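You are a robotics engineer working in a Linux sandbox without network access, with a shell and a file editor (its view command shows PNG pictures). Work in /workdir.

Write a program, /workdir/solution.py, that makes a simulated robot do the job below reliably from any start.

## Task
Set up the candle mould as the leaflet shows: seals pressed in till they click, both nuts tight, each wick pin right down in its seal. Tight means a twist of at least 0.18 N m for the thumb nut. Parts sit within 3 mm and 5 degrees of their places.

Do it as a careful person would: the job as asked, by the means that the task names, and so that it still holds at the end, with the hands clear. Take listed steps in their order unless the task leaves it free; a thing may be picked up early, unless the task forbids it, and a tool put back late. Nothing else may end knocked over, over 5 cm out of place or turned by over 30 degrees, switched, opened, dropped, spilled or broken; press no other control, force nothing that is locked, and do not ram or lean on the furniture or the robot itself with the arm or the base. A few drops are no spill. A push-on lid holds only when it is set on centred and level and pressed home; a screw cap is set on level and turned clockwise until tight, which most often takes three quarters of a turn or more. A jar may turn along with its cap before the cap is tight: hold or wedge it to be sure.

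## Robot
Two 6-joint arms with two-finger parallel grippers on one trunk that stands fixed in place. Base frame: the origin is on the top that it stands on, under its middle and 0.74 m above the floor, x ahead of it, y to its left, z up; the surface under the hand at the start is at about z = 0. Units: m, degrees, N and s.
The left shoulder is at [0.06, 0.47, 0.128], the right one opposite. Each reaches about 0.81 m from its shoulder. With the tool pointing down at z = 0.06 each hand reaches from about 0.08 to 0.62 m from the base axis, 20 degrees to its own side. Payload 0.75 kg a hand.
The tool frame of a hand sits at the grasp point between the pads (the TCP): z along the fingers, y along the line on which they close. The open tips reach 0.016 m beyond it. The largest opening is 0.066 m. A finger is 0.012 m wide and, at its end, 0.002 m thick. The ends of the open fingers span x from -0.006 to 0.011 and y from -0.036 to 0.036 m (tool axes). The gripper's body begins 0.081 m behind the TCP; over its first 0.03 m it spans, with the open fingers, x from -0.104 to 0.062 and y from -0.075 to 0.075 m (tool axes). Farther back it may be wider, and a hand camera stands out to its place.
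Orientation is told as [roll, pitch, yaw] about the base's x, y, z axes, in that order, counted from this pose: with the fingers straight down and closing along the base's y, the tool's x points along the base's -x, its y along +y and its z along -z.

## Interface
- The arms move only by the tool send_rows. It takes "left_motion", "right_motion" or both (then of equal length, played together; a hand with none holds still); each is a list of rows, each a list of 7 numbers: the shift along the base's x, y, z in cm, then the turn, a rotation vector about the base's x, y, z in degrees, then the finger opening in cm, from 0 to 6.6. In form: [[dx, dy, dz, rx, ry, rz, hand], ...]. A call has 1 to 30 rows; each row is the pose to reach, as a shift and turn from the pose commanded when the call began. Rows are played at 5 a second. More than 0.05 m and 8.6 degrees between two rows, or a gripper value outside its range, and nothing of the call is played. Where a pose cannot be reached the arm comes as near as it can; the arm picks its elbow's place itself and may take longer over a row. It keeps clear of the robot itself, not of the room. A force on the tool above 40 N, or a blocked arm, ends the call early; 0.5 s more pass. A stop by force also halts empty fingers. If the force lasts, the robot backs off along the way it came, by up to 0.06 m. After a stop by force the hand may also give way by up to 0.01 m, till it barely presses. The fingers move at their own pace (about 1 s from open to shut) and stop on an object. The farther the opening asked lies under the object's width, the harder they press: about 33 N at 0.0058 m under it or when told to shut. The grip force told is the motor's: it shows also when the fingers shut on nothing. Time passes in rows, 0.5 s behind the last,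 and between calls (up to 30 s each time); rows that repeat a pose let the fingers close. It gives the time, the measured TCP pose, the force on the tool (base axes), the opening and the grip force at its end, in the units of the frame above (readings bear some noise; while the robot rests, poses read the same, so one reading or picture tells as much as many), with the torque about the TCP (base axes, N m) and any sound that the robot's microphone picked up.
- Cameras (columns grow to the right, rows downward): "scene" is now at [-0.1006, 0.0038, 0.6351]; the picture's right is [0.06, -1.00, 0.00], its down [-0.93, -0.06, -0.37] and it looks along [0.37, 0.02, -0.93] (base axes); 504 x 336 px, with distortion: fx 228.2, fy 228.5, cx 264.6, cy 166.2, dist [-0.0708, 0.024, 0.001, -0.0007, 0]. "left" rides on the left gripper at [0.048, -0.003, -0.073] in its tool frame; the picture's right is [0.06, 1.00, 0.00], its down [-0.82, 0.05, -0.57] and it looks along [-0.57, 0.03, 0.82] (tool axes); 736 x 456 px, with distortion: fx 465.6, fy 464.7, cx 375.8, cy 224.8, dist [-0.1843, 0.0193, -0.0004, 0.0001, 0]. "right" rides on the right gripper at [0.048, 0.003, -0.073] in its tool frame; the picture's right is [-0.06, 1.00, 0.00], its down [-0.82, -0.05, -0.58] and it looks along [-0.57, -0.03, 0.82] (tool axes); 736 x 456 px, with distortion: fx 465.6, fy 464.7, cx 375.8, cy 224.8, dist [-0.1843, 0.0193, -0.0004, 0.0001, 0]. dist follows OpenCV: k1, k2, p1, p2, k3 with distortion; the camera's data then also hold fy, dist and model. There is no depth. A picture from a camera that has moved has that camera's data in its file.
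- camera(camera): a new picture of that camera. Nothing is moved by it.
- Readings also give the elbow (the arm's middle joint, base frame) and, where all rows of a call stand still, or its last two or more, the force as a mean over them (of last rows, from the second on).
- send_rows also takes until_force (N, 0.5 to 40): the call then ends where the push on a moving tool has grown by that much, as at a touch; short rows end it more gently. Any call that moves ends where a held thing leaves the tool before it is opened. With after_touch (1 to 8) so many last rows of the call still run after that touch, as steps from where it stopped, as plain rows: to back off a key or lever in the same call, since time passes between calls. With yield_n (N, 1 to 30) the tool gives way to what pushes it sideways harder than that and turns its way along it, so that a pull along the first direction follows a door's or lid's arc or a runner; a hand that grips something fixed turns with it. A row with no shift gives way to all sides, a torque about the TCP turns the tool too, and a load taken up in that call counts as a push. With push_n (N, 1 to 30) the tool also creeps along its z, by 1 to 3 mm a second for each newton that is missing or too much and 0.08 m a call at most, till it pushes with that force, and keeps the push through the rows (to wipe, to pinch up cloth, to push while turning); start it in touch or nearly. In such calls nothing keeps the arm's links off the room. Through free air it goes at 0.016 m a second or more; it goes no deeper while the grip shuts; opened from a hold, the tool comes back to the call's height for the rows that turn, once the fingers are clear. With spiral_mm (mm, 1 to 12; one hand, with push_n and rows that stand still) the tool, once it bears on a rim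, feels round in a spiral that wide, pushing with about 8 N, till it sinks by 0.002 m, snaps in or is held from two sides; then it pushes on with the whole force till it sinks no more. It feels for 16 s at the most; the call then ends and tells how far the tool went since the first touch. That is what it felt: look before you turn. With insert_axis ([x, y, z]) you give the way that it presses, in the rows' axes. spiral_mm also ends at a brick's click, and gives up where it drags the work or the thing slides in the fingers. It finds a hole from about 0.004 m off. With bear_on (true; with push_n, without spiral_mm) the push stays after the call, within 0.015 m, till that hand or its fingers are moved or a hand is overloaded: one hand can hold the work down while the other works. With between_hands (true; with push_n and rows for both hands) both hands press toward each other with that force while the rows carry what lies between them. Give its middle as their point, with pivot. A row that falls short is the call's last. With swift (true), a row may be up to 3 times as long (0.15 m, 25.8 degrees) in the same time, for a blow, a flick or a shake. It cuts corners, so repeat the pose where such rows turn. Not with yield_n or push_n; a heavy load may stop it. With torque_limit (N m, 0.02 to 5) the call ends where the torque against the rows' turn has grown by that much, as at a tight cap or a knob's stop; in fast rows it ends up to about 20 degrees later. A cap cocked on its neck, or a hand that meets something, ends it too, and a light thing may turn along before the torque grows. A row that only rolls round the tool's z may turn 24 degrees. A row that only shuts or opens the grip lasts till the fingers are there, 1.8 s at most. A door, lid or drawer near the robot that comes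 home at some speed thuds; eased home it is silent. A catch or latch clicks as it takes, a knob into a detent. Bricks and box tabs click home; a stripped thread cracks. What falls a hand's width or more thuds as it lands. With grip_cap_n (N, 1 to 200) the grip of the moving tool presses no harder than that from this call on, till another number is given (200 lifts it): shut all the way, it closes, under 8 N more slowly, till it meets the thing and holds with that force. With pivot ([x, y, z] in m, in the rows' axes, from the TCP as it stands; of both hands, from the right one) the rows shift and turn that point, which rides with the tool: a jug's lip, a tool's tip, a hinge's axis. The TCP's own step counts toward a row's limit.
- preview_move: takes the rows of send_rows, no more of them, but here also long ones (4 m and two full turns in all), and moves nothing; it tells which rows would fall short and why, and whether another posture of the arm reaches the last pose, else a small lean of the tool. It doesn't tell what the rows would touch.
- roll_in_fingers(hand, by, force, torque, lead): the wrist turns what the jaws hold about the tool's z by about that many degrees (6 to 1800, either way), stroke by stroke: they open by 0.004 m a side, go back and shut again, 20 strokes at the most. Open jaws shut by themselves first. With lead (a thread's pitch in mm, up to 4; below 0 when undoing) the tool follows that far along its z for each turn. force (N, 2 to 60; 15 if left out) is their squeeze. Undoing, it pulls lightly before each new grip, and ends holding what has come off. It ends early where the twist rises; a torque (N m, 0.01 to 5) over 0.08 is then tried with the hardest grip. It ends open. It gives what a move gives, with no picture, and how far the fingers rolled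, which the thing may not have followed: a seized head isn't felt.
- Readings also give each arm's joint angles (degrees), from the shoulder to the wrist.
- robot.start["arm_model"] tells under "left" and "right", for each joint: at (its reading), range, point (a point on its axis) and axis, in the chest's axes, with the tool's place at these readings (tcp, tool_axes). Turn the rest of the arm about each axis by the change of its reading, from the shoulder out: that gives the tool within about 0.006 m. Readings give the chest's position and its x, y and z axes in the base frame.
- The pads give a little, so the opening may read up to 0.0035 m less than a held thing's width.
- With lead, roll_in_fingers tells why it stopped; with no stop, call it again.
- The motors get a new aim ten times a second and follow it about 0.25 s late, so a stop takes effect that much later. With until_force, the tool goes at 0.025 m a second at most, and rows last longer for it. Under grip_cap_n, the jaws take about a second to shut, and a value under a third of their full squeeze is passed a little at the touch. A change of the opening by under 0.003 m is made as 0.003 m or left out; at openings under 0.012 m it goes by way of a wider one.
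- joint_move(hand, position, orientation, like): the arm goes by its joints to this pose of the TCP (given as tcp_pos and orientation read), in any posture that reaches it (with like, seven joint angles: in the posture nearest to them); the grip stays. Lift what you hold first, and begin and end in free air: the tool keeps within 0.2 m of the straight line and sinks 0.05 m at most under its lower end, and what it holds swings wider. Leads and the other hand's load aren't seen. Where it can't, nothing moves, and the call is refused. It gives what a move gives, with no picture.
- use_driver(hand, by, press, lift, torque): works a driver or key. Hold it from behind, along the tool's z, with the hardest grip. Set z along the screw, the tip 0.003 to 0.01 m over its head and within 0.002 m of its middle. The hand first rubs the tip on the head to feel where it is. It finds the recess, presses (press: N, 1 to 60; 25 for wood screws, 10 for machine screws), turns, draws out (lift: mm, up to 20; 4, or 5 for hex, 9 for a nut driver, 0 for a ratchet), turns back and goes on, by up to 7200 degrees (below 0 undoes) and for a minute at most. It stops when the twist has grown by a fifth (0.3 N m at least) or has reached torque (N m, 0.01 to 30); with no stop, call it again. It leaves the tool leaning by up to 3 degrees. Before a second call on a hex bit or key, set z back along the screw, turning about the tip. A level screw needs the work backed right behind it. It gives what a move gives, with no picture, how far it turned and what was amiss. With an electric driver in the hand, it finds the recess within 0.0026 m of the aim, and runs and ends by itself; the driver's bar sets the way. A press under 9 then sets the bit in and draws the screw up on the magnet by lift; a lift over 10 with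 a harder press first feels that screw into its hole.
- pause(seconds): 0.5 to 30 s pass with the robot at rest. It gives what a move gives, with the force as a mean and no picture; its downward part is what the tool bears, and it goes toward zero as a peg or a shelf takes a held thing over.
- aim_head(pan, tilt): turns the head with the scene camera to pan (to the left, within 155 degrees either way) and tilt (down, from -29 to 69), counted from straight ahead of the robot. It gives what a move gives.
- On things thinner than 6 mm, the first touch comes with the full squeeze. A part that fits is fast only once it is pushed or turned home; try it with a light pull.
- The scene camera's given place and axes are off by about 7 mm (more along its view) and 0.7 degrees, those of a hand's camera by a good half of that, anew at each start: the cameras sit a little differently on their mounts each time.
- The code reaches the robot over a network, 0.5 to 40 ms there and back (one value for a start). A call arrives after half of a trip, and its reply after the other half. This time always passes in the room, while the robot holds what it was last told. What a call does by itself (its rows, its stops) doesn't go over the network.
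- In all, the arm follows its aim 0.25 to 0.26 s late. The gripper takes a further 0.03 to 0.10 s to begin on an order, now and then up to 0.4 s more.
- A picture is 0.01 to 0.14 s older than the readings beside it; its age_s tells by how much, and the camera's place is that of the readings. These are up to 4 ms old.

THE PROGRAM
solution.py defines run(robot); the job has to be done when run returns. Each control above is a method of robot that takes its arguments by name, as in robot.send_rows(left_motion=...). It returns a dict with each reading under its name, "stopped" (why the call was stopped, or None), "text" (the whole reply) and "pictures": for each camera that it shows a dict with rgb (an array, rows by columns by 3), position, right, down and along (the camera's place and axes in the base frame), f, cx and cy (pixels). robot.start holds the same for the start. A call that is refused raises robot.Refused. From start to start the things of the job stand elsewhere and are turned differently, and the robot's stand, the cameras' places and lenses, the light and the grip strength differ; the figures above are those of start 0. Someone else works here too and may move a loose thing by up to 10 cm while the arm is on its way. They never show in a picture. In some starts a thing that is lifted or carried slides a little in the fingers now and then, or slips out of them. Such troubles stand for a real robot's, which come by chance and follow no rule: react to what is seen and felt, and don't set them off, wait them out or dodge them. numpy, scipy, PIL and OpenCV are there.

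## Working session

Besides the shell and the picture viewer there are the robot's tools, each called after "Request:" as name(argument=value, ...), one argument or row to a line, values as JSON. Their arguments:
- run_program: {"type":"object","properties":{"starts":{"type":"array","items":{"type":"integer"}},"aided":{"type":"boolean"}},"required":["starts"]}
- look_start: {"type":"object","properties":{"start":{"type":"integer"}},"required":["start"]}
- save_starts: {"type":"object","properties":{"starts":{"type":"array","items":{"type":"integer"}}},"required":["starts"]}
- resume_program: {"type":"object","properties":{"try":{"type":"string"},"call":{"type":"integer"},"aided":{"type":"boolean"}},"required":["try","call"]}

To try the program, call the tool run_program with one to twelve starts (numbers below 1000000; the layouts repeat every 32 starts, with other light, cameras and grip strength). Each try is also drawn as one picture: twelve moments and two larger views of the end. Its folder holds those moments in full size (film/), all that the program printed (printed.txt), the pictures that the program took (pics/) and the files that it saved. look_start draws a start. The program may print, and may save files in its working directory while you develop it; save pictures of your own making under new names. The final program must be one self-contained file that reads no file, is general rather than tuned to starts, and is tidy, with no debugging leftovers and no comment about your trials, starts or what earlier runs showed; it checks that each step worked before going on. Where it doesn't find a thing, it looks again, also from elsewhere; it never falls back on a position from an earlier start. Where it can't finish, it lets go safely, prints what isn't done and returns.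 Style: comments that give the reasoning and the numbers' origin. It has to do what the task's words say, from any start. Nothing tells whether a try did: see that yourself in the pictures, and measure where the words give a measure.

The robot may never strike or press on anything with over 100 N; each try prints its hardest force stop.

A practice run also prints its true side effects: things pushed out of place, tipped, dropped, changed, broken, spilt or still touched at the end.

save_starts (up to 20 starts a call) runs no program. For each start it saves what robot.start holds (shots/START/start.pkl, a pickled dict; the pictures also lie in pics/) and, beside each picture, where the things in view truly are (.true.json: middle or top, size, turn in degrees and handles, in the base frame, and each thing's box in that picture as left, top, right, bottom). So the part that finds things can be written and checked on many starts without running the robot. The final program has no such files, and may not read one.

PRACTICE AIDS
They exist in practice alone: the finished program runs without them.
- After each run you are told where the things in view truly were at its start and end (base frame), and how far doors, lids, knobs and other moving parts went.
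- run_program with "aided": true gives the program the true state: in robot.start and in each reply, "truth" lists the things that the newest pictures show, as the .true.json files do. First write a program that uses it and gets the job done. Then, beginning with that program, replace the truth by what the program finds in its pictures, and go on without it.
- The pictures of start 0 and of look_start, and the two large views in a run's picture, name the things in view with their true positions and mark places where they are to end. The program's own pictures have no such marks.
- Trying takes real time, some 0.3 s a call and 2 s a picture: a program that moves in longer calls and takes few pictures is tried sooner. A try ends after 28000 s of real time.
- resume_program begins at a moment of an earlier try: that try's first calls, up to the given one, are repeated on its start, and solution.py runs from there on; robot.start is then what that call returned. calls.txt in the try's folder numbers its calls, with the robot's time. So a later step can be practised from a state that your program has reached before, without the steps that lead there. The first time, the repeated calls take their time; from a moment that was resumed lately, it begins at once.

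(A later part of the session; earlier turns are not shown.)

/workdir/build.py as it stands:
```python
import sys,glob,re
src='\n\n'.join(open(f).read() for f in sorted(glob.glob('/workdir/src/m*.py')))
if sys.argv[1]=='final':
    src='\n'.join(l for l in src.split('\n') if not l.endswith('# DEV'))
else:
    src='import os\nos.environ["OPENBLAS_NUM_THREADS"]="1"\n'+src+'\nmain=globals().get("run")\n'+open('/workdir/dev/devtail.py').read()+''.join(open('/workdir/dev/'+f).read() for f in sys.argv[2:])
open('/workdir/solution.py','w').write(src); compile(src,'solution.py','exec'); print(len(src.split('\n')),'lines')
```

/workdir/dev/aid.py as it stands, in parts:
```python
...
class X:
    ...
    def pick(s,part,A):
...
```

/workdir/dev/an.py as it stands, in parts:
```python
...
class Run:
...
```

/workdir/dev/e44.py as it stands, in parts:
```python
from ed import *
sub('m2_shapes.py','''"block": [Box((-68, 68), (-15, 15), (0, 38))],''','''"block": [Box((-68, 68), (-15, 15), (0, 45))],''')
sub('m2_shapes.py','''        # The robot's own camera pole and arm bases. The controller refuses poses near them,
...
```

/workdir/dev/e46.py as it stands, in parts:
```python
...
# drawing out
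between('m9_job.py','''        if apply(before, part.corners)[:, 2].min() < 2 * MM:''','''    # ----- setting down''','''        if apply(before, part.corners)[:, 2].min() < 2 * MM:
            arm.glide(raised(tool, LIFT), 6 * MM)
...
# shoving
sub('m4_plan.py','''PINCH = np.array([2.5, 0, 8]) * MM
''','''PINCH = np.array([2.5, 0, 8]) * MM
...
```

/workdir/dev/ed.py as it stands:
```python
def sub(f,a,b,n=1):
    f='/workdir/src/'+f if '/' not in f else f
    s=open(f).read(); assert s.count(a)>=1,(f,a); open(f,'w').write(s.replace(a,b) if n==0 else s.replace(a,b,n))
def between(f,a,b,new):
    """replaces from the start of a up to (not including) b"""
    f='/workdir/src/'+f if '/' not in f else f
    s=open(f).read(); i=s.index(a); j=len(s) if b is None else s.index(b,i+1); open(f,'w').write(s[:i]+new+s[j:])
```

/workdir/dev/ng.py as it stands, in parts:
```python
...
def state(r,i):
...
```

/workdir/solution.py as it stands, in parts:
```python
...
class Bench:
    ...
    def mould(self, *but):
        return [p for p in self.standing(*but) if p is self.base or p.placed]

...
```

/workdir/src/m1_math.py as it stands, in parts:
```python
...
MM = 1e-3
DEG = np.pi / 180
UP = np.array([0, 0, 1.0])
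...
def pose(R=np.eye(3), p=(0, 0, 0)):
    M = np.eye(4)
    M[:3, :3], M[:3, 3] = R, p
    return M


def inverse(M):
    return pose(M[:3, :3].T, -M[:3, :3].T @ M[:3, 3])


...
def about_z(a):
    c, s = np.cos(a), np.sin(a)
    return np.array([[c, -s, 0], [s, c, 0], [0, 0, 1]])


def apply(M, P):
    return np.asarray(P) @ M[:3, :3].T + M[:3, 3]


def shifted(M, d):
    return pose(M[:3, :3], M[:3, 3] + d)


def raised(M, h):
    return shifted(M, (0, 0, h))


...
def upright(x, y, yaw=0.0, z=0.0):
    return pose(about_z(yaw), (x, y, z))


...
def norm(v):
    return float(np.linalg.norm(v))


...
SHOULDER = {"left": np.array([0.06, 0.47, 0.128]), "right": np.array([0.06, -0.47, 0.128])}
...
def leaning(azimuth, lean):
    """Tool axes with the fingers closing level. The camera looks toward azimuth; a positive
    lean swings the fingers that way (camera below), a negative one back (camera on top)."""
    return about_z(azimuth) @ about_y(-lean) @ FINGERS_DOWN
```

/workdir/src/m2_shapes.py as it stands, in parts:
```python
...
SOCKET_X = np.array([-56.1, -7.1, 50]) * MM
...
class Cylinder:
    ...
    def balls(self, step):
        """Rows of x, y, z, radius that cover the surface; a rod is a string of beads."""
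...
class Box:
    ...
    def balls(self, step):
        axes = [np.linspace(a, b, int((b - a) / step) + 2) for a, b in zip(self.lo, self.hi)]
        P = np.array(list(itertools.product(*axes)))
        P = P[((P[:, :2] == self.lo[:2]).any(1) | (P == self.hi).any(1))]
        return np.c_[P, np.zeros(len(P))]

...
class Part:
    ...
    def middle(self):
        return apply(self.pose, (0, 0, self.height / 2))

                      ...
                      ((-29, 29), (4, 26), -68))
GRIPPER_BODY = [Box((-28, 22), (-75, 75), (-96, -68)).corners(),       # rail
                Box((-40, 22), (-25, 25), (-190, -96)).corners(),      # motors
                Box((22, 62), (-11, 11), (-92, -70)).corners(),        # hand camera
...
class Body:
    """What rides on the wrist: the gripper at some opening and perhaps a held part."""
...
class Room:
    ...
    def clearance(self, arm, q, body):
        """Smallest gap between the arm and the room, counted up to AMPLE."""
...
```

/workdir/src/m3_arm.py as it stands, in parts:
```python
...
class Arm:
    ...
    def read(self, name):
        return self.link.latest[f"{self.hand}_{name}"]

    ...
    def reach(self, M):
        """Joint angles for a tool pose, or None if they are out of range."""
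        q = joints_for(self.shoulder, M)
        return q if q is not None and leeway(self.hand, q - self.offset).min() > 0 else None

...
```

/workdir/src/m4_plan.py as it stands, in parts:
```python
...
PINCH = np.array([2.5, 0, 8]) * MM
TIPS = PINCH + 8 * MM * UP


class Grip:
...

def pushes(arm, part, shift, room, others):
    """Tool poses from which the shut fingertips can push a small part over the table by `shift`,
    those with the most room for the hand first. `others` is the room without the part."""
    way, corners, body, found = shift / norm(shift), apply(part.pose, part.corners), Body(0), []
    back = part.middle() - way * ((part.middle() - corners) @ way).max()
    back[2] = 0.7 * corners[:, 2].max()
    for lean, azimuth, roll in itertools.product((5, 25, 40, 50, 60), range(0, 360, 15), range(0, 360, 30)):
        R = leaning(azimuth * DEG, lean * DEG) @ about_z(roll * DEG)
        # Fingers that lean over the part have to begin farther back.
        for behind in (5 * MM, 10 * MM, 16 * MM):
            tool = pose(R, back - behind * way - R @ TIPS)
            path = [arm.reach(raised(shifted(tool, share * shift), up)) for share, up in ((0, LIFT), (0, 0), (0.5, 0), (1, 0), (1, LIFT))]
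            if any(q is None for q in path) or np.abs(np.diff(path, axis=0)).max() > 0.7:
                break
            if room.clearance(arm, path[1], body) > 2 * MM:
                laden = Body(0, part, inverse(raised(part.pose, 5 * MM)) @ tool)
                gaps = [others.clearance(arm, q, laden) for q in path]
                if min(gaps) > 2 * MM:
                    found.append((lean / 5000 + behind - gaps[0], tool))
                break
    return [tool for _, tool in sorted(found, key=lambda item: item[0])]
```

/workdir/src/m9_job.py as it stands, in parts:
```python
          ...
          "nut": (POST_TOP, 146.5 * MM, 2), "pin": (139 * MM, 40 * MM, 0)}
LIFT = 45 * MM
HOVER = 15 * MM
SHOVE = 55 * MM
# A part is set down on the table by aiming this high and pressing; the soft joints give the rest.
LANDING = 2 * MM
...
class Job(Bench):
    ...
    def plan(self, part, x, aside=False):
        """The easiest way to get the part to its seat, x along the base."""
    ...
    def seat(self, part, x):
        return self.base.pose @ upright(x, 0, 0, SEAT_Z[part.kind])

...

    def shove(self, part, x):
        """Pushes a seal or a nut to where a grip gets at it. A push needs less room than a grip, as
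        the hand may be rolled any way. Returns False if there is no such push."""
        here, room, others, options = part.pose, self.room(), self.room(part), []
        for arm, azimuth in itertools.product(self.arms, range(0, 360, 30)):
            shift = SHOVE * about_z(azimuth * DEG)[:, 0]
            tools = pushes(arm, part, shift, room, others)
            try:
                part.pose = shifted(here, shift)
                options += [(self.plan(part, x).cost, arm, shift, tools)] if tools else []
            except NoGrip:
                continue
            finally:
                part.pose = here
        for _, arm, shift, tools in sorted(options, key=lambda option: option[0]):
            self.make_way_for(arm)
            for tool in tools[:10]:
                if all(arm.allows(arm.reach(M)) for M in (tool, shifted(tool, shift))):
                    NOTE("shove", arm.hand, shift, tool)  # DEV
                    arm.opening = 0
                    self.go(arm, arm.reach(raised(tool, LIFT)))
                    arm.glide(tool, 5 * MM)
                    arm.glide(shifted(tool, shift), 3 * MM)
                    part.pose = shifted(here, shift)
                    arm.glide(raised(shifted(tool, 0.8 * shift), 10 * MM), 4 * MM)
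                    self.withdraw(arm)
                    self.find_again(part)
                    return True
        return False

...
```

```bash
cd /workdir && cat > dev/e47.py <<'E'
from ed import *
between('m4_plan.py','def pushes(',None,'''def pushes(arm, part, shift, room, others):
    """Tool poses from which the shut fingertips can push a small part over the table by `shift`,
    those with the most room for the hand first. `others` is the room without the part."""
    way, corners, body, found = shift / norm(shift), apply(part.pose, part.corners), Body(0), []
    back = part.middle() - way * ((part.middle() - corners) @ way).max()
    back[2] = 0.7 * corners[:, 2].max()
    rail = RAIL.balls(0.02)[:, :3]
    for lean, azimuth, roll in itertools.product((5, 25, 45, 50, 55), range(0, 360, 5), range(0, 360, 30)):
        R = leaning(azimuth * DEG, lean * DEG) @ about_z(roll * DEG)
        # Fingers that lean over the part have to begin farther back.
        for behind in (5 * MM, 10 * MM, 16 * MM):
            tool = pose(R, back - behind * way - R @ TIPS)
            # preview_move refuses poses with the rail within about 12 cm of the waist's axis.
            spare = np.linalg.norm((apply(tool, rail) - arm.shoulder[:3, 3])[:, :2], axis=1).min() - 0.115
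            if spare < 0 or arm.reach(tool) is None:
                break
            path = [arm.reach(raised(shifted(tool, share * shift), up)) for share, up in ((0, LIFT), (0, 0), (0.5, 0), (1, 0), (1, LIFT))]
            if any(q is None for q in path) or np.abs(np.diff(path, axis=0)).max() > 0.7:
                break
            if room.clearance(arm, path[1], body) > 2 * MM:
                laden = Body(0, part, inverse(raised(part.pose, 5 * MM)) @ tool)
                if min(others.clearance(arm, q, laden) for q in path) > 2 * MM:
                    found.append((lean / 5000 + behind - min(spare, 15 * MM), tool))
                break
        if len(found) > 30:
            break
    return [tool for _, tool in sorted(found, key=lambda item: item[0])]
''')
sub('m4_plan.py','TIPS = PINCH + 8 * MM * UP\n','TIPS = PINCH + 8 * MM * UP\nLIFT = 45 * MM\n')
sub('m9_job.py','LIFT = 45 * MM\n','')
sub('m2_shapes.py','''GRIPPER_BODY = [Box((-28, 22), (-75, 75), (-96, -68)).corners(),       # rail
''','''RAIL = Box((-28, 22), (-75, 75), (-96, -68))
GRIPPER_BODY = [RAIL.corners(),
''')
between('m9_job.py','    def shove(','        for _, arm, shift, tools in sorted','''    def shove(self, part, x):
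        """Pushes a seal or a nut to where a grip gets at it, or else away from the arm's column. A push
        needs less room than a grip, as the hand may be rolled any way. Returns False if there is none."""
        here, room, others, options = part.pose, self.room(), self.room(part), []
        arm = min(self.arms, key=lambda arm: norm(arm.shoulder[:3, 3] - here[:3, 3]))
        for azimuth in range(0, 360, 15):
            shift = SHOVE * about_z(azimuth * DEG)[:, 0]
            tools = pushes(arm, part, shift, room, others) if here[0, 3] + shift[0] > TABLE_REAR else []
            try:
                part.pose = shifted(here, shift)
                options += [(self.plan(part, x).cost, shift, tools)] if tools else []
            except NoGrip:
                gain = shift @ (here - arm.shoulder)[:3, 3] / norm((here - arm.shoulder)[:2, 3]) / SHOVE
                options += [(100 - gain, shift, tools)] if gain > 0.8 else []
            finally:
                part.pose = here
''')
sub('m9_job.py','for _, arm, shift, tools in sorted(options','for _, shift, tools in sorted(options')
sub('m9_job.py','SHOVE = 55 * MM\n','''# How far a part is pushed at a time, and the x that leaves it 3 cm from the table's rear edge.
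SHOVE, TABLE_REAR = 55 * MM, -0.05
''')
E
cd dev && python3 e47.py && cd .. && python3 build.py dev && grep -n "LIFT" src/m[1-3]*.py; cd dev; cat > q18.py <<'E'
from ng import *
r=Run('047_start160'); job,j=state(r,102)
for k in (0,2): p=job.kit[k]; p.pose=job.seat(p,SOCKET_X[k]); p.placed=True
part=job.kit[1]; arm=job.arms[0]
RP=RAIL.balls(.01)[:,:3]
rail=lambda M: np.linalg.norm(apply(M,RP)[:,:2]-SHOULDER['left'][:2],axis=1).min()/MM
for thr in (118,123):
  part.pose=upright(-.003,.341)
  job.allowed=lambda s: rail(s.tool)>thr or s.arm.hand!='left'
  arm.allows=lambda q: rail(arm.tool(q))>thr
  job.make_way_for=lambda a:None; job.go=lambda a,q:print('go',(q/DEG).round(0)); arm.glide=lambda M,s=0:print('   glide',apply(M,TIPS).round(3),'rail %.0f'%rail(M)); job.withdraw=lambda a:None; job.find_again=lambda p:print('at',p.pose[:3,3])
  for k in range(3):
    try: p=job.plan(part,SOCKET_X[1]); print('plan',p.cost,p.final,rail(p.pick.tool),(arm.reach(p.pick.tool)/DEG).round(0)); break
    except NoGrip: t=time.time(); print(job.shove(part,SOCKET_X[1]),time.time()-t)
E
python3 q18.py; python3 - <<'E'
import json,glob
print(open(glob.glob('/workdir/shots/0/*scene*.true.json')[0] if glob.glob('/workdir/shots/0/*scene*.true.json') else glob.glob('/workdir/shots/0/**/*scene*.true.json',recursive=True)[0]).read()[:600])
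E
```

```text
2569 lines
go [ -63.   -2.  145.  -23.   88. -136.]
   glide [0.02 0.36 0.02] rail 123
   glide [-0.02  0.32  0.02] rail 154
   glide [-0.01  0.33  0.03] rail 148
at [-0.04  0.3   0.  ]
True 9.972141027450562
go [-71. -13. 153. -41.  77.  57.]
   glide [-0.04  0.34  0.02] rail 133
   glide [-0.04  0.28  0.02] rail 186
   glide [-0.04  0.29  0.03] rail 176
at [-0.04  0.25  0.  ]
True 8.511781692504883
plan 5.212376497932354 True 138.36281408538602 [-74.   3. 149. -61.  59. -31.]
False 9.779008150100708
False 10.890490293502808
False 10.080092430114746
{"time_s": 0.0, "things": [{"name": "small mould tube", "centre": [0.332, 0.099, 0.038], "size": [0.032, 0.032, 0.075], "yaw": -56.0, "tilt": 0, "foot_top_z": [0.0, 0.075], "box": [239, 95, 251, 118]}, {"name": "medium mould tube", "centre": [0.269, 0.177, 0.038], "size": [0.04, 0.04, 0.075], "yaw": 49.0, "tilt": 0, "foot_top_z": [0.0, 0.075], "box": [208, 109, 226, 134]}, {"name": "large mould tube", "centre": [0.505, 0.273, 0.038], "size": [0.048, 0.048, 0.075], "yaw": 147.0, "tilt": 0, "foot_top_z": [0.0, 0.075], "box": [191, 50, 210, 76]}, {"name": "pouring pan", "centre": [0.03, -0.262, 0
```

View /workdir/runs/047_start160/film.png

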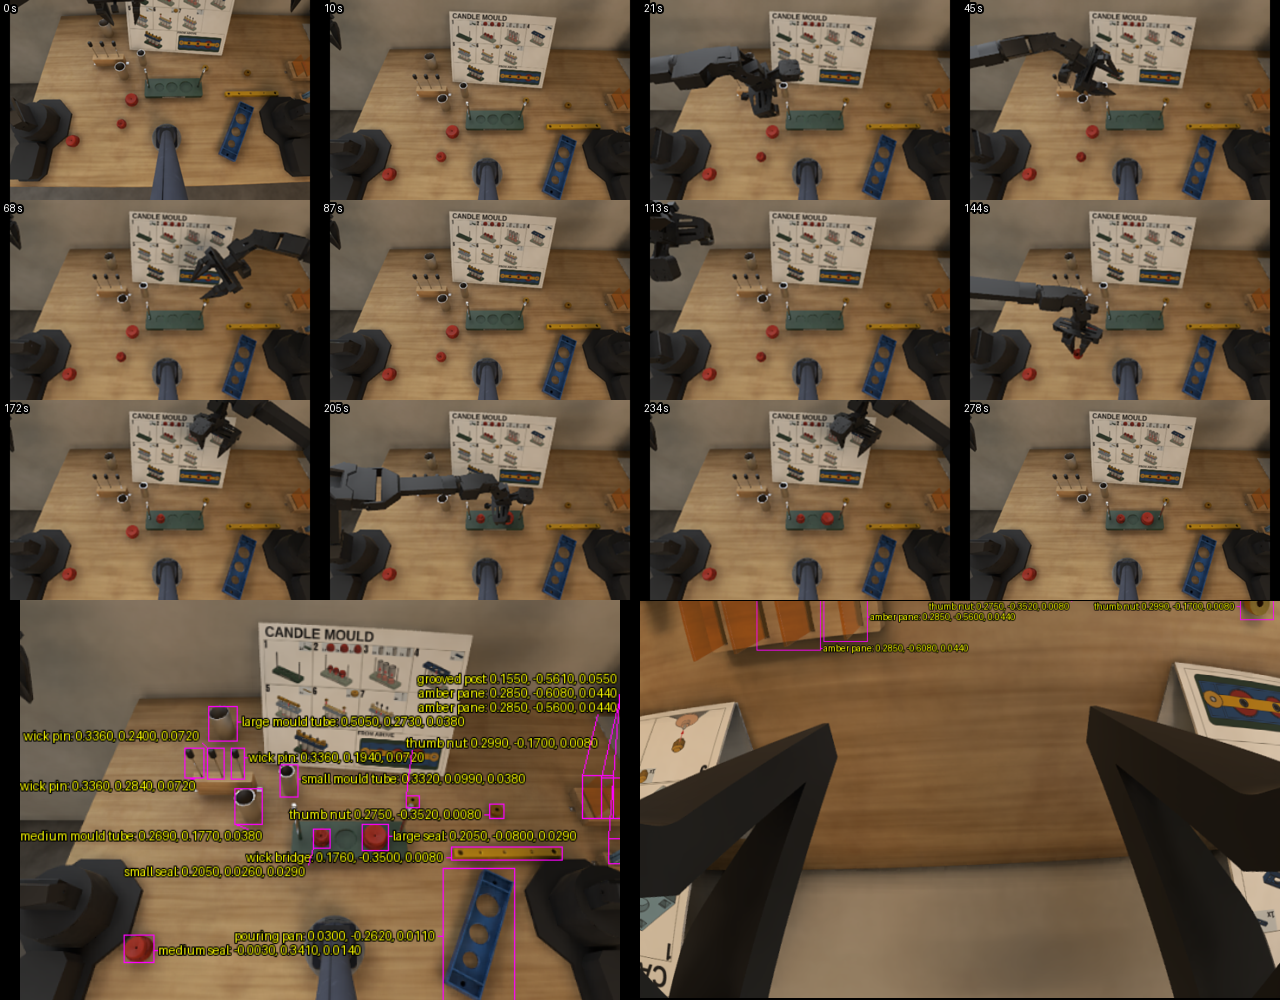

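```bash
cd /workdir && python3 - <<'E'
import sys; sys.path.insert(0,'dev')
from ed import *
sub('m9_job.py','SHOVE, TABLE_REAR = 55 * MM, -0.05','SHOVE, TABLE_REAR = 55 * MM, -0.06')
sub('m9_job.py','the x that leaves it 3 cm from the table','the x that leaves it some 4 cm from the table')
E
python3 build.py dev; (cd dev; python3 q18.py) ; cat src/m5_see.py
```

```text
2569 lines
go [ -63.   -2.  145.  -23.   88. -136.]
   glide [0.02 0.36 0.02] rail 123
   glide [-0.02  0.32  0.02] rail 154
   glide [-0.01  0.33  0.03] rail 148
at [-0.04  0.3   0.  ]
True 16.108009576797485
go [-71. -13. 153. -41.  77.  57.]
   glide [-0.04  0.34  0.02] rail 133
   glide [-0.04  0.28  0.02] rail 186
   glide [-0.04  0.29  0.03] rail 176
at [-0.04  0.25  0.  ]
True 10.73190951347351
plan 5.212376497932354 True 138.36281408538602 [-74.   3. 149. -61.  59. -31.]
go [-63.  -5. 145. -24.  85.  40.]
   glide [0.02 0.35 0.02] rail 131
   glide [-0.03  0.33  0.02] rail 149
   glide [-0.02  0.33  0.03] rail 145
at [-0.05  0.31  0.  ]
True 16.223580837249756
False 6.200075149536133
False 5.657562494277954
# ---------------------------------------------------------------------------
# Pictures
# ---------------------------------------------------------------------------

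def ramp(x, a, b):
    return np.clip((x - a) / (b - a), 0, 1)


def colour_cues(image):
    """Maps from 0 to 255 of how red, green, ... each pixel is. Hues are log ratios of the
    channels, which shading leaves alone, and the wooden top sets the white balance."""
    red, green, blue = cv2.split(np.log(image + 5))
    warm, cool = red - green, blue - green
    wood = ((warm > 0.1) & (warm < 0.6) & (cool < -0.25) & (cool > -0.9) & (green > 4))[::4, ::4]
    if wood.mean() > 0.1:
        warm += 0.26 - np.median(warm[::4, ::4][wood])
        cool -= 0.39 + np.median(cool[::4, ::4][wood])
    cues = {"red": ramp(warm, 0.45, 0.75),
            "green": ramp(warm, 0.08, -0.06) * ramp(cool, 0.25, 0.12),
            "blue": ramp(cool, -0.05, 0.2) * ramp(warm, 0, -0.12),
            "yellow": ramp(cool, -0.58, -0.85) * ramp(warm, 0.75, 0.55),
            "white": ramp(cool, -0.32, -0.2) * ramp(warm, -0.05, 0.03) * ramp(green, 4, 4.4),
            "dark": ramp((red + green + blue) / 3, 5.6, 1.6)}
    return {name: np.uint8(cue * 255) for name, cue in cues.items()}


class View:
    """A picture with the camera's pose; `depth` tells where the robot itself is in the way."""

    def __init__(self, picture, at, slack=5 * MM):
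        """slack is how far off its place the view may show a thing."""
        self.pose, self.slack, self.dist = at, slack, picture["dist"]
        self.rgb = picture["rgb"]  # DEV
        self.focal = np.array([picture["f"], picture["fy"]])
        self.centre = np.array([picture["cx"], picture["cy"]])
        image = cv2.GaussianBlur(np.float32(picture["rgb"]), (0, 0), 0.8)
        self.size = np.array(image.shape[1::-1])
        self.depth = np.full(image.shape[:2], 255, np.uint8)       # centimetres
        self.cues = {**colour_cues(image), "any": image}

    def depths(self, P):
        return (P - self.pose[:3, 3]) @ self.pose[:3, 2]

    def sharpness(self, P):
        """How much the view counts at these points: fully from 1.2 pixels a millimetre on, and
        less where it grazes the table."""
        ray = self.pose[:3, 3] - P
        distance = np.linalg.norm(ray, axis=-1)
        return np.float32(np.minimum(self.focal[0] / 1200 / distance, 1) * ramp(ray[..., 2] / distance, 0.1, 0.8))

    def project(self, P):
        L = apply(inverse(self.pose), P)
        z = np.maximum(L[..., 2], 1e-4)
        x, y = L[..., 0] / z, L[..., 1] / z
        k1, k2, p1, p2, _ = self.dist
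        r = np.minimum(x * x + y * y, 2)          # the lens model holds no farther out
        g = 1 + k1 * r + k2 * r * r
        return np.stack([x * g + 2 * p1 * x * y + p2 * (r + 2 * x * x),
                         y * g + 2 * p2 * x * y + p1 * (r + 2 * y * y)], -1) * self.focal + self.centre

    @staticmethod
    def sample(image, uv, how=cv2.INTER_LINEAR):
        """uv has the shape (rows, columns, 2)."""
        return np.float32(cv2.remap(image, np.float32(uv), None, how, borderMode=cv2.BORDER_REPLICATE))

    def block(self, polygon, depth=0.0, grow=0):
        layer = np.full_like(self.depth, 255)
        corners, level = np.int32(np.clip(polygon, -9000, 9000)), int(depth * 100)
        cv2.fillPoly(layer, [corners], level)
        cv2.polylines(layer, [corners], True, level, 2 * grow + 1)
        np.minimum(self.depth, layer, out=self.depth)

    def block_balls(self, balls):
        depths = self.depths(balls[:, :3])
        for k in np.argsort(-depths):
            uv = self.project(balls[k, :3])
            if depths[k] > 0.05 and np.abs(uv - self.centre).max() < 600:
                radius = int(self.focal[0] * balls[k, 3] / depths[k]) + 1
                cv2.circle(self.depth, np.int32(uv).tolist(), radius, int(depths[k] * 100), -1)

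    def shows(self, P, others=()):
        """Which points are in the picture and hidden neither by the robot nor by other parts."""
        uv, z = self.project(P), self.depths(P)
        seen = (z > 0.03) & ((uv > 4) & (uv < self.size - 5)).all(1)
        column, row = np.int32(uv[seen]).T
        seen[seen] = self.depth[row, column] > 100 * z[seen]
        seen[seen] = ~hidden(P[seen], self.pose[:3, 3], others)
        return seen

    def contrast(self, cue, inner, outer):
        """From 0 to 1: how much stronger the cue is at the inner pixels than at the outer."""
        image = self.cues["dark" if cue == "shade" else cue]
        a, b = self.sample(image, inner), self.sample(image, outer)
        if cue == "any":
            return np.minimum(10 * np.abs(a - b).sum(-1) / ((a + b).sum(-1) + 30), 1)
        return np.clip((a - b) / {"dark": 25, "shade": 8}.get(cue, 150), 0, 1)


# ---------------------------------------------------------------------------
# The edges by which a part is known. An edge is a cue and an array of rows: a point, the
# edge's direction there, and a point on the side where the cue is strong.
# ---------------------------------------------------------------------------

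def edge_rows(P, direction, inner):
    return np.hstack(np.broadcast_arrays(P, direction, inner))


def circle(r, z, x=0.0, outside=False):
    P, out = Cylinder(r, z, z, x).loop()
    return edge_rows(P + z * UP, np.cross(UP, out), P + z * UP + out * (MM if outside else -MM))


def flanks(rod, eye):
    """The two straight sides of a cylinder's outline."""
    d = eye[:2] - (rod.x, 0)
    half = np.arccos(min(rod.r / norm(d), 1))
    z = np.linspace(rod.z0 + MM, rod.z1 - MM, min(int((rod.z1 - rod.z0) / (2.5 * MM)), 16))
    axis = np.outer(z, UP) + (rod.x, 0, 0)
    return np.vstack([edge_rows(axis + about_z(np.arctan2(d[1], d[0]) + a)[:, 0] * rod.r, UP, axis)
                      for a in (half, -half)])


def outline(solid, eye):
    """Where a solid's silhouette runs: between a face that is seen and one that is not."""
    P, out = solid.loop()
    facing = ((eye - P) * out).sum(1) > 0
    inner = P.mean(0) + UP * (solid.z0 + solid.z1) / 2
    rows = [edge_rows(P + z * UP, np.cross(UP, out), inner)[facing != seen]
            for z, seen in ((solid.z1, eye[2] > solid.z1), (solid.z0, eye[2] < solid.z0))]
    return np.vstack(rows + ([flanks(solid, eye)] if isinstance(solid, Cylinder) else []))


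def crease(solid, z, eye):
    """The upper edge of the sides that are well in view; shading alone marks it."""
    P, out = solid.loop()
    return edge_rows(P + z * UP, np.cross(UP, out), P.mean(0))[((eye - P) * out).sum(1) > 0.2 * norm(eye)][::2]


def seen_through(rows, r, z, x, eye):
    """The rows whose sight lines pass through a level circle."""
    through = rows[:, :2] + (eye[:2] - rows[:, :2]) * (z - rows[:, 2:3]) / (eye[2] - rows[:, 2:3])
    return rows[np.linalg.norm(through - (x, 0), axis=1) < r]


def bore(r, z0, z1, x, eye):
    """The outline of what is seen through a hole in a plate."""
    return np.vstack([seen_through(circle(r, z, x, outside=True), r, other, x, eye) for z, other in ((z0, z1), (z1, z0))])


def clear_of(rows, solids, eye, beyond=0.0, grow=0.5 * MM):
    """The rows whose sight lines, drawn on `beyond` the edge, meet none of the solids."""
    for solid in solids:
        rows = rows[~solid.hides(rows[:, :3] + beyond * (rows[:, :3] - eye), eye, grow)]
    return rows


def joint_outline(solids, eye):
    """The silhouette of several solids together."""
    return np.vstack([clear_of(outline(s, eye), [o for o in solids if o is not s], eye, 1, 0) for s in solids])


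def edges_of(part, eye):
    """The edges that an eye, given in the part's frame, sees of it. The sizes are those of the
    edges as they show, bevels included, fitted to pictures from all sides."""
    above, free = bool(eye[2] > part.height), part.held or lying(part.pose)
    if part.kind == "base":
        slab, posts = Box((-115, 115), (-40, 40), (2, 19), 8), part.solids[1:]
        sockets = np.vstack([circle(r + 1.8 * MM, 18.1 * MM, x) for r, x in zip(TUBE_R, SOCKET_X)])
        return [("green", clear_of(outline(slab, eye), posts, eye, 1, 1.5 * MM)),
                ("any", clear_of(crease(slab, 19.6 * MM, eye), posts, eye, 0, 1.5 * MM)),
                ("shade", clear_of(sockets, posts, eye, 0, 1.5 * MM)),
                ("any", np.vstack([flanks(Cylinder(3.9 * MM, 0.03, 0.149, post.x), eye) for post in posts]))]
    if part.kind == "seal":
        flange, plug = Cylinder(part.r + MM, 0, 15.3 * MM), Cylinder(part.r - 2.3 * MM, 15 * MM, 24.3 * MM)
        crown, funnel = Cylinder(part.r - 4.4 * MM, 24 * MM, part.height), part.r - 5.3 * MM
        hole = seen_through(circle(1.8 * MM, 18.3 * MM), funnel - MM, part.height, 0, eye)
        shading = [("any", crease(flange, 15.2 * MM, eye)), ("any", circle(funnel, 26.6 * MM)[::2])] * (norm(eye) < 0.2)
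        return [("red", joint_outline([flange, plug, crown], eye))] + above * ([("dark", hole)] + shading)
    if part.kind == "tube" and lying(part.pose) and not part.held:
        # Its upper side mirrors the ceiling, and shows best at the ends.
        P, out = part.solids[0].loop()
        ends = [edge_rows(P + z * UP, np.cross(UP, out), part.mark)[out @ eye > 0.6 * norm(eye[:2])] for z in (0, part.height)]
        return [("any", np.vstack(ends)), ("any", flanks(part.solids[0], eye)[::2])]
    if part.kind == "tube":
        # Polished steel mirrors its surroundings: only the rim stands out, and the inside is
        # dark only while the lower end is shut.
        # Glare widens the rim by half a pixel a side, and from farther than 0.2 m its outer edge
        # blurs into the inner.
        distance = norm(eye - part.height * UP)
        glare = 1.1 * MM * distance
        rim = [("any" if part.held or part.placed else "dark", circle(part.r - 1.61 * MM - glare, part.height))]
        rim += (distance < 0.2) * [("any", circle(part.r - 0.24 * MM + glare, part.height))]
        return above * rim + part.held * [("any", outline(part.solids[0], eye)[::2])]
    if part.kind == "pan":
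        walls = [Box((-111, 111), y, (0, 22)) for y in ((-29, -26), (26, 29))]
        walls += [Box(x, (-29, 29), (0, 22)) for x in ((-111, -84), (84, 111))]
        holes = np.vstack([bore(r - 2.33 * MM, 4 * MM, 7.8 * MM, x, eye) for r, x in zip(TUBE_R, SOCKET_X)])
        wells = [Box(x, (-26, 26), (0, 0)).loop() for x in ((-108, -87.5), (-85, 85), (87.5, 108))]
        rim = np.vstack([edge_rows(P, np.cross(UP, out), P - MM * out) for P, out in wells])
        return [("blue", outline(Box((-111, 111), (-28.85, 28.85), (0, 21)), eye)),
                ("any", clear_of(holes, walls, eye)[::1 + 3 * part.placed])] + (above and norm(eye) < 0.4) * [("shade", carried(rim[::2], pose(p=21.6 * MM * UP)))]
    if part.kind == "bridge":
        holes = [circle(1.9 * MM, 12.8 * MM, x) for x in SOCKET_X]
        holes += [circle(4.3 * MM, 14 * MM, x) for x in (-POST_X, POST_X) if not part.placed]
        return [("yellow", outline(part.solids[0], eye))] + above * [("dark", np.vstack(holes))]
    if part.kind == "nut":
        # The brass may glint white, or stand against the yellow bridge. From above, the hub is in shadow.
        hub = [Cylinder(7.9 * MM, 0, 5.5 * MM)] * bool(eye[2] < 0.4 * norm(eye))
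        sides = joint_outline([Cylinder(13.65 * MM, 5.5 * MM, 15 * MM), Cylinder(13.3 * MM, 15 * MM, part.height)] + hub, eye)
        r, z = (13.3 * MM, part.height) if above else (7.7 * MM, 0)
        face = [("any", circle(r, z)[::2]), ("any" if free or part.placed else "dark", circle(4.24 * MM, z))]
        return [("yellow", sides[::2]), ("any", sides[1::2])] + face * bool(abs(eye[2] - z) > 0.25 * norm(eye))
    if part.kind == "pin":
        head = [Cylinder(6.75 * MM, 114 * MM, 130 * MM), Cylinder(5.1 * MM, 130 * MM, part.height)]
        # The shaft is a mirror. Its blunt end shows plainly only against the dark inside of the pan.
        tip = circle(1.3 * MM, 0, outside=True)
        tip = np.repeat(tip[tip[:, :2] @ eye[:2] > 0.2 * MM * norm(eye[:2])], 3, axis=0)
        shaft = flanks(Cylinder(1.5 * MM, 4 * MM, 110 * MM), eye)
        return [("dark", joint_outline(head, eye))] + free * [("any", clear_of(shaft, head, eye))] + part.held * [("dark", tip)]
    t = np.linspace(0, 1, 24)[:, None]
    corners = np.array([(-0.21, 0, 0.15), (-0.21, 0, 0), (0.21, 0, 0), (0.21, 0, 0.15)])
    return [("white", np.vstack([edge_rows(a + t * (b - a), b - a, (0, 0, 0.1)) for a, b in zip(corners, corners[1:])]))]


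def carried(rows, M):
    return np.hstack([apply(M, rows[:, :3]), rows[:, 3:6] @ M[:3, :3].T, apply(M, rows[:, 6:])])


def edges_in(view, parts, others):
    """The edges of some parts that the view shows, in the base frame, and what share they are
    of those that it would show with nothing in the way."""
    found, total = [], 1e-9
    for part in parts:
        rest = [p for p in others if p is not part]
        for cue, rows in edges_of(part, apply(inverse(part.pose), view.pose[:3, 3])):
            total += len(rows)
            rows = carried(rows, part.pose @ np.diag([1, part.squash, 1, 1]))
            rows = rows[view.shows(rows[:, :3], rest)]
            if len(rows):
                found.append((cue, rows))
    return found, sum(len(rows) for _, rows in found) / total


# ---------------------------------------------------------------------------
# Fitting edges to a picture
# ---------------------------------------------------------------------------

class Fit:
    """Moves edges as one body till they lie on the picture's. The motion is a twist in `frame`:
    first searched for over +-spread, then refined under a prior of +-sigma. Afterwards `motion`
    is that motion in the base frame, `support` the share of the edges that the picture bears
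    out (`supports` edge by edge) and `information` the inverse covariance of the twist."""

    def __init__(self, view, edges, frame, sigma, spread, reaches=(4, 3, 2, 2)):
        self.view, self.frame, self.count = view, frame, sum(len(rows) for _, rows in edges)
        self.x, self.support, self.information = np.zeros(6), 0.0, np.zeros((6, 6))
        self.supports = []
        if self.count >= 8:
            self.rows = carried(np.vstack([rows for _, rows in edges]), inverse(frame))
            ends = np.cumsum([0] + [len(rows) for _, rows in edges])
            self.groups = [(cue, slice(a, b)) for (cue, _), a, b in zip(edges, ends, ends[1:])]
            self.search(np.array(spread, float))
            for reach in reaches:
                self.refine(np.array(sigma), reach)
            uv, normal, _ = self.lay()
            borne = self.contrast(uv[:, None], normal[:, None], 1.8)[:, 0] * self.snug
            self.support, self.supports = borne.mean(), [borne[rows].mean() for _, rows in self.groups]
        self.motion = frame @ twist(self.x) @ inverse(frame)

    def lay(self):
        """The edge points' pixels, their outward normals, and pixel motion per unit of twist."""
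        at = lambda P, x: self.view.project(apply(self.frame @ twist(x), P))
        P = self.rows[:, :3]
        uv = at(P, self.x)
        along = at(P + 1e-5 * self.rows[:, 3:6], self.x) - uv
        normal = along[:, ::-1] * (1, -1) / (np.linalg.norm(along, axis=1, keepdims=True) + 1e-15)
        inward = at(P + 0.01 * (self.rows[:, 6:] - P), self.x) - uv
        normal *= np.where((normal * inward).sum(1) > 0, -1, 1)[:, None]
        return uv, normal, np.stack([at(P, self.x + d) - uv for d in 1e-6 * np.eye(6)], -1) / 1e-6

    def contrast(self, uv, normal, width):
        return np.vstack([self.view.contrast(cue, uv[rows] - width * normal[rows], uv[rows] + width * normal[rows])
                          for cue, rows in self.groups])

    def search(self, spread):
        """Tries a grid of twists, as fine as 1500 tries allow, then finer ones round the best."""
        while spread.any():
            uv, normal, J = self.lay()
            pixels = spread * np.sqrt((J ** 2).sum(1).mean(0))
            width = 1.5
            while np.prod(2 * np.ceil(pixels / width) + 1) > 1500:
                width *= 1.2
            steps = np.ceil(pixels / width).astype(int)
            grid = np.array(list(itertools.product(*[np.arange(-n, n + 1) / max(n, 1) for n in steps])))
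            score = self.contrast(uv[:, None] + (J @ (grid * spread).T).transpose(0, 2, 1), normal[:, None], width).mean(0)
            self.x = self.x + spread * grid[np.argmax(score - 0.01 * (grid ** 2).sum(1))]
            spread = np.minimum(1.5 * spread / np.maximum(steps, 1), 0.7 * spread) * (width > 2)

    def refine(self, sigma, reach):
        """Each point looks `reach` pixels along its normal for the steepest change of colour
        that has the right cue; the twist is then solved for with outliers weighted down."""
        uv, normal, J = self.lay()
        J = (J * normal[:, :, None]).sum(1)
        t = np.arange(-reach - 1, reach + 1.1, 0.5)
        line = uv[:, None] + t[:, None] * normal[:, None]
        profile = sum(self.view.sample(self.view.cues["any"], line + k * normal[:, None, ::-1] * (1, -1)) for k in (-1, 0, 1)) / 3
        slope = np.linalg.norm(profile[:, 2:] - profile[:, :-2], axis=2)
        before, peak, after = slope[:, :-2], slope[:, 1:-1], slope[:, 2:]
        cue = 0.1 + 0.9 * self.contrast(line[:, 2:-2], normal[:, None], 1.8)
        merit = ((peak >= before) & (peak > after)) * np.sqrt(peak) * cue * np.exp(-(t[2:-2] / reach) ** 2)
        best = np.arange(len(uv)), merit.argmax(1)
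        a, b, c = before[best], peak[best], after[best]
        offset = t[2:-2][best[1]] + np.clip(0.25 * (a - c) / (a - 2 * b + c - 1e-6), -0.5, 0.5)
        trust = (merit[best] > 0) * np.minimum(b / 5, 1) * np.sqrt(cue[best])
        step = np.zeros(6)
        for _ in range(4):
            w = trust / (1 + ((offset - J @ step) / (0.3 * reach)) ** 2)      # per square pixel
            self.information = J.T @ (J * w[:, None])
            step = np.linalg.solve(self.information + np.diag(sigma ** -2.0),
                                   J.T @ (w * offset) - self.x / sigma ** 2)
        self.x = self.x + step
        # Real edges lie within half a pixel and 0.2 mm of the model's.
        play = 0.5 + 0.2 * MM * self.view.focal[0] / norm(apply(self.frame, self.rows[:, :3].mean(0)) - self.view.pose[:3, 3])
        self.snug = (merit[best] > 0) * np.exp(-0.5 * ((offset - J @ step) / play) ** 2)
        self.found, self.normal, self.w, self.left = uv + offset[:, None] * normal, normal, w, offset - J @ step  # DEV
```

```bash
cd /workdir && cat src/m6_eyes.py src/m7_search.py
```

```text
# ---------------------------------------------------------------------------
# Cameras and calibration
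# ---------------------------------------------------------------------------

# The hand cameras' usual places on the tool, averaged over many start readings.
MOUNT = {"left": twist(np.array([0.0481, -0.0028, -0.075, -0.4902, -0.4614, 1.4596])),
         "right": twist(np.array([0.0481, 0.0029, -0.075, -0.4691, -0.4979, 1.5744]))}
MOUNT_SIGMA = np.array([2.5 * MM, 2.5 * MM, 4.5 * MM] + [0.3 * DEG] * 3)
# Corners of the +y finger as its own camera sees them (tool frame, y from the pad): from the
# root along the inner edge, across the tip and back along the outer edge.
FINGER_CORNERS = MM * np.array([(-21.3, 5.47, -39.88), (-1.34, -0.02, 15.67), (6.47, -0.03, 15.55),
                                (9.68, 5.08, 9.45), (19.15, 24.86, -37.28)])


def finger_corners(opening):
    return [(FINGER_CORNERS + (0, opening / 2, 0)) * (1, side, 1) for side in (1, -1)]


def finger_edges(opening):
    rows = []
    for c in finger_corners(opening):
        for a, b, t in ((c[1], c[0], np.linspace(0.06, 0.98, 24)), (c[1], c[2], np.linspace(0.15, 0.85, 8)),
                        (c[3], c[4], np.linspace(0.06, 0.98, 24))):
            rows.append(edge_rows(a + t[:, None] * (b - a), b - a, c.mean(0)))
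    return np.vstack(rows)


def hide_fingers(view, tool, opening):
    for c, side in zip(finger_corners(opening), (1, -1)):
        uv = view.project(apply(tool, c))
        # Behind the outer edge the finger's carriage runs on to the picture's border.
        view.block(np.vstack([uv[:-1], uv[-1] + (0, -12), uv[-1] + (900 * side, -100), (uv[0, 0] + 900 * side, 2000),
                              uv[0] + 5 * (uv[0] - uv[1])]), grow=5)


def arm_balls(arm):
    """The arm and its gripper as overlapping balls; the first ten are its foot."""
    points, _, tool = skeleton(arm.shoulder, arm.q())
    chain = [(points[0] * (1, 1, 0.1), 0.1), (points[0], 0.06), (points[2], 0.06), (points[4], 0.045),
             (apply(tool, (-0.015, 0, -0.1)), 0.095), (tool[:3, 3], 0.04)]
    return np.vstack([np.linspace(np.r_[a, r], np.r_[b, s], 10) for (a, r), (b, s) in zip(chain, chain[1:])])


POLE = np.linspace((-0.01, 0, 0.01, 0.04), (-0.09, 0, 0.55, 0.025), 25)


class Sighting:
    """The base as fitted in one picture of a hand camera."""

    def __init__(self, arm, q_read, in_camera, fit):
        self.arm, self.q_read, self.in_camera, self.support = arm, q_read, in_camera, fit.support
        # What the model of the arm leaves unexplained is about 0.3 mm and 0.06 degrees.
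        jitter = np.diag([0.3 * MM] * 3 + [0.06 * DEG] * 3) ** 2
        self.information = np.linalg.inv(np.linalg.inv(fit.information + np.eye(6)) + jitter)
        self.misfit = 0.0


def carry_twist(M):
    """Turns a small twist in the frame M into one in the outer frame."""
    R = M[:3, :3]
    return np.block([[R, np.cross(M[:3, 3], R.T).T], [0 * R, R]])


def calibrate(arms, sightings, base):
    """The hands lie off their readings as if each joint had a fixed offset and each shoulder
    sat a little askew. Finds these errors and the cameras' mounts so that all sightings show
    the base in one place, level on the top, and returns that place. The spreads of the errors
    are those seen over many calibrations."""
    offset_prior = np.diag((np.array([1, 0.5, 0.5, 2.5, 1.5, 2.5]) * DEG) ** -2)
    shoulder_prior = np.diag(np.array([5 * MM, 4 * MM, 3 * MM, 0.35 * DEG, 0.3 * DEG, 1e-5]) ** -2)
    base_prior = np.diag(np.array([0.1, 0.1, 0.2 * MM, 0.02 * DEG, 0.02 * DEG, 1]) ** -2)
    for _ in range(8):
        priors = [(base_prior, untwist(inverse(upright(*base[:2, 3], yaw_of(base))) @ base))]
        for arm in arms:
            priors += [(offset_prior, arm.offset), (shoulder_prior, untwist(inverse(arm.nominal) @ arm.shoulder)),
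                       (arm.mount_information, untwist(inverse(arm.mount_by_fingers) @ arm.mount))]
        H, g = block_diag(*[W for W, _ in priors]), np.concatenate([W @ x for W, x in priors])
        for s in sightings:
            arm, q = s.arm, s.q_read + s.arm.offset
            camera = inverse(base) @ arm.tool(q) @ arm.mount
            miss = untwist(camera @ s.in_camera)
            J, first = np.zeros((6, len(g))), 6 + 18 * arms.index(arm)
            J[:, :6] = -np.eye(6)
            J[:, first:first + 18] = np.hstack([jacobian(inverse(base) @ arm.shoulder, q, np.zeros(3)),
                                                carry_twist(inverse(base) @ arm.shoulder), carry_twist(camera)])
            s.misfit = np.sqrt(miss @ s.information @ miss / 6)
            weighted = J.T @ s.information / (1 + (s.misfit / 2) ** 2)
            H, g = H + weighted @ J, g + weighted @ miss
        step = -np.linalg.solve(H, g).reshape(-1, 6)
        base = base @ twist(step[0])
        for arm, (joints, shoulder, mount) in zip(arms, step[1:].reshape(-1, 3, 6)):
            arm.offset = arm.offset + joints
            arm.shoulder, arm.mount = arm.shoulder @ twist(shoulder), arm.mount @ twist(mount)
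    return base


def fit_mount(arm, pictures):
    """Places a hand camera by the open fingers in its pictures."""
    tries = []
    for picture, opening in pictures:
        view = View(picture, MOUNT[arm.hand])
        rows = finger_edges(opening)
        tries.append(Fit(view, [("dark", rows[view.shows(rows[:, :3])])], view.pose, MOUNT_SIGMA,
                         (8 * MM, 8 * MM, 14 * MM, 0, 0, 0)))
    best = max(tries, key=lambda fit: fit.support)
    good = best.support > 0.5
    # The fingers moving one way in the camera's frame is the camera moving the other.
    arm.mount = arm.mount_by_fingers = MOUNT[arm.hand] @ inverse(twist(best.x * good))
    arm.mount_information = best.information * good + np.diag(MOUNT_SIGMA ** -2)
    return best
# ---------------------------------------------------------------------------
# Finding things on the table
# ---------------------------------------------------------------------------

CELL = 2.5 * MM
TABLE = np.stack(np.meshgrid(np.arange(-0.12, 0.72, CELL), np.arange(-0.66, 0.66, CELL), [0.0],
                             indexing="ij"), -1)[:, :, 0]
# The cue that a thing fills its footprint with, and the height at which it does.
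MARK = {"base": ("green", 16 * MM), "leaflet": ("white", 0), "seal": ("red", 15 * MM),
        "tube": ("dark", 75 * MM), "pan": ("blue", 12 * MM), "bridge": ("yellow", 10 * MM),
        "nut": ("yellow", 12 * MM), "pin": ("dark", 127 * MM)}
# How things stand, where it isn't flat on the table: the pins in their block, the leaflet leaning.
STANCE = {"pin": pose(p=(0, 0, 5 * MM)), "leaflet": pose(about_x(-30 * DEG))}
# The other tilts at which a part comes to rest when it falls, each with its mark. At 70 degrees
# a tube lies with one end on something 2 cm high, such as the pan or the base.
FALLEN = {"seal": [(94, "red", 20 * MM), (109, "red", 20 * MM), (180, "red", 25 * MM)],
          "tube": [(90, "white", 30 * MM), (70, "white", 40 * MM)],
          "nut": [(90, "yellow", 16 * MM), (180, "yellow", 10 * MM)],
          "pin": [(87, "dark", 9 * MM)]}


def stances_of(part, fallen):
    """(pose, cue, height of the mark) for each way in which the part may be resting."""
    return [(STANCE.get(part.kind, np.eye(4)), *MARK[part.kind])] + fallen * [
        (part.resting(tilt), *mark) for tilt, *mark in FALLEN.get(part.kind, ())]


def headings(part, spot, stance):
    """The poses to try at a spot. Pan and bridge look alike from either end but for their holes.
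    The base is laid out, and the leaflet faces the robot, with x to the robot's right."""
    step = 45 if lying(stance) else 180 if part.kind in ("pan", "bridge") else 360
    return [spot @ pose(about_z(yaw * DEG)) @ stance for yaw in range(0, 360, step)]


def plan_view(views, cue, height, screens):
    """A cue from 0 to 1 on a level plane, averaged over the views; and how well each cell is seen."""
    total, weight = np.zeros((2, *TABLE.shape[:2]), np.float32)
    for view in views:
        P = TABLE + height * UP
        seen = np.float32(view.shows(P.reshape(-1, 3), screens).reshape(P.shape[:2]))
        value = view.sample(view.cues[cue], view.project(P)) / 255
        if cue == "dark":
            # Exposure differs from picture to picture, so darkness counts against the surroundings.
            around = cv2.blur(value * seen, (31, 31)) / (cv2.blur(seen, (31, 31)) + 1e-3)
            value = np.clip((value - around) / 0.12, 0, 1)
        seen *= view.sharpness(P)
        total, weight = total + seen * value, weight + seen
    return total / (weight + 1e-6), weight


def candidates(part, stance, marks, seen, area, count):
    """The poses at which the part's footprint is best filled and its surroundings empty."""
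    solid = part.solids[-1 if part.kind == "pin" else 0]
    shape, yaws = apply(stance, solid.corners()), np.arange(-180, 0, 4) * DEG
    if part.kind == "leaflet":
        # Only its lower margin lies on the table, and it faces the robot.
        shape, yaws = Box((-210, 210), (0, 20), (0, 0)).corners(), np.arange(-125, -54, 3) * DEG
    half = int(np.linalg.norm(shape[:, :2], axis=1).max() / CELL) + 5
    marks = np.where(seen > 0, marks, 0.2).astype(np.float32)
    best, best_yaw = np.full(marks.shape, -1.0), np.zeros(marks.shape)
    for yaw in [0] if part.round and not lying(stance) else yaws:
        inside = np.zeros((2 * half + 1,) * 2, np.float32)
        cells = (shape @ about_z(yaw).T)[:, 1::-1] / CELL + half
        cv2.fillConvexPoly(inside, cv2.convexHull(np.int32(cells * 16)), 1, shift=4)
        band = cv2.dilate(inside, cv2.getStructuringElement(cv2.MORPH_ELLIPSE, (7, 7))) - inside
        match = cv2.filter2D(marks, -1, inside / inside.sum() - band / band.sum())
        best, best_yaw = np.maximum(best, match), np.where(match > best, yaw, best_yaw)
    found, best = [], best * area
    for _ in range(count):
        i, j = np.unravel_index(best.argmax(), best.shape)
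        if best[i, j] > 0.12:
            found.append(upright(*TABLE[i, j, :2], best_yaw[i, j]))
        cv2.circle(best, (int(j), int(i)), min(half, 14), -1, -1)
    return found


def appraise(part, at, views, others):
    """Slides the part over the table, from `at` to where the four best views show it. Returns how
    well they bear it out (0 to 1), how much they count together, and the pose."""
    trial = copy.copy(part)
    trial.pose, others = at, [p for p in others if p is not part]
    looks = []
    for view in views:
        if view.shows(apply(at, part.corners)).any():
            edges, share = edges_in(view, [trial], others)
            looks += [(share ** 2 * float(view.sharpness(trial.middle())), view, edges)] * (share > 0.3)
    if not looks:
        return 0.0, 0.0, at
    looks = sorted(looks, key=lambda look: -look[0])[:4]
    frame = upright(*apply(at, part.mark)[:2], yaw_of(at))
    turning = (24 if lying(at) else 0 if part.round else 3) * DEG
    fits = []
    for _, view, edges in looks:
        # A footprint tells less of where a lying part is, so a wider search is tried as well.
        spreads = [np.array([slack, slack, 0, 0, 0, turning]) for slack in (view.slack, 12 * MM)[:1 + lying(at)]]
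        fits.append(max((Fit(view, edges, frame, spread + 1e-5, spread) for spread in spreads), key=lambda fit: fit.support))
    weight, support = np.array([look[0] for look in looks]), np.array([fit.support for fit in fits])
    x = np.average([fit.x for fit in fits], axis=0, weights=weight * support ** 4 + 1e-9)
    return weight @ support / (weight.sum() + 0.01), weight.sum(), frame @ twist(x) @ inverse(frame) @ at


def overlap(a, b):
    """Whether two parts would stand in each other."""
    def pierces(p, q):
        P = apply(inverse(q.pose) @ p.pose, p.balls[:, :3])
        return any(solid.contains(P, -1.5 * MM).any() for solid in q.solids)
    return norm(a.middle() - b.middle()) < 10 * MM or pierces(a, b) or pierces(b, a)


def footprints(parts):
    """The cells of the table on which the parts stand."""
    P, taken = TABLE.reshape(-1, 3) + 6 * MM * UP, np.zeros(TABLE.shape[:2], bool)
    for part in parts:
        taken |= part.solids[0].contains(apply(inverse(part.pose), P), 6 * MM).reshape(taken.shape)
    return taken


def search(wanted, views, known, area, proof, effort=1, fallen=False):
    """Gives the wanted parts, all of one kind, the poses within `area` that the views bear out
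    best. A find needs views that count `proof` together; effort multiplies the places that are
    tried. Parts that aren't found keep the pose None; likely places that want a closer look
    are returned."""
    kind, screens = wanted[0].kind, [p for p in known if p.kind == "leaflet"]
    offers, hints, known = [], [], list(known)
    area = area & ~footprints(known)
    for stance, *mark in stances_of(wanted[0], fallen):
        marks, seen = plan_view(views, *mark, screens)
        count = 3 + effort if lying(stance) else effort * {"tube": 10, "pin": 14, "nut": 8}.get(kind, 4)
        for part in {part.size: part for part in wanted}.values():
            for spot in candidates(part, stance, marks, seen, area, count):
                offers += [(*appraise(part, at, views, known), part.size) for at in headings(part, spot, stance)]
    for support, weight, at, size in sorted(offers, key=lambda offer: -offer[0]):
        part = next((p for p in wanted if p.size == size and p.pose is None), None)
        trial = copy.copy(wanted[0] if part is None else part)
        trial.pose = at
        free = not any(overlap(trial, other) for other in known)
        NOTE("offer", kind, size, support, weight, at, free)  # DEV
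        if part is not None and free and support > (0.4 + 0.25 * proof if weight > proof else 0.3):
            if weight > proof:
                part.pose = at
                known.append(part)
            else:
                hints.append(trial.middle())
    return hints
```

```bash
cd /workdir && python3 - <<'E'
s=open('src/m1_math.py').read()
if not s.startswith('"""'):
    s='''"""Sets up the candle mould in the leaflet's order: seals, tubes, pan, bridge, nuts, wick pins.

The hands lie some degrees off their readings and the holes leave about a millimetre, so the arms
are first calibrated on pictures of the mould's base. Every part is then found by fitting its edges
to pictures, measured again before it is taken, and looked at once more in the fingers, together
with its seat. A seal counts as home when it clicks, a nut as tight by the wrist's torque, and
everything else when a picture shows it at its height in the mould.
"""

'''+s
    open('src/m1_math.py','w').write(s)
E
python3 build.py final && grep -n "NOTE\|DEV\|note(" solution.py; python3 -m pyflakes solution.py 2>/dev/null | head; python3 -c "
import importlib.util,sys
spec=importlib.util.spec_from_file_location('s','/workdir/solution.py'); m=importlib.util.module_from_spec(spec); spec.loader.exec_module(m); print(m.run)"; awk 'length>130' solution.py | wc -l; cp -r src src_old13; cp solution.py dev/final_048.py
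```

```text
2507 lines
<function run at 0x7fc545421d00>
5
```

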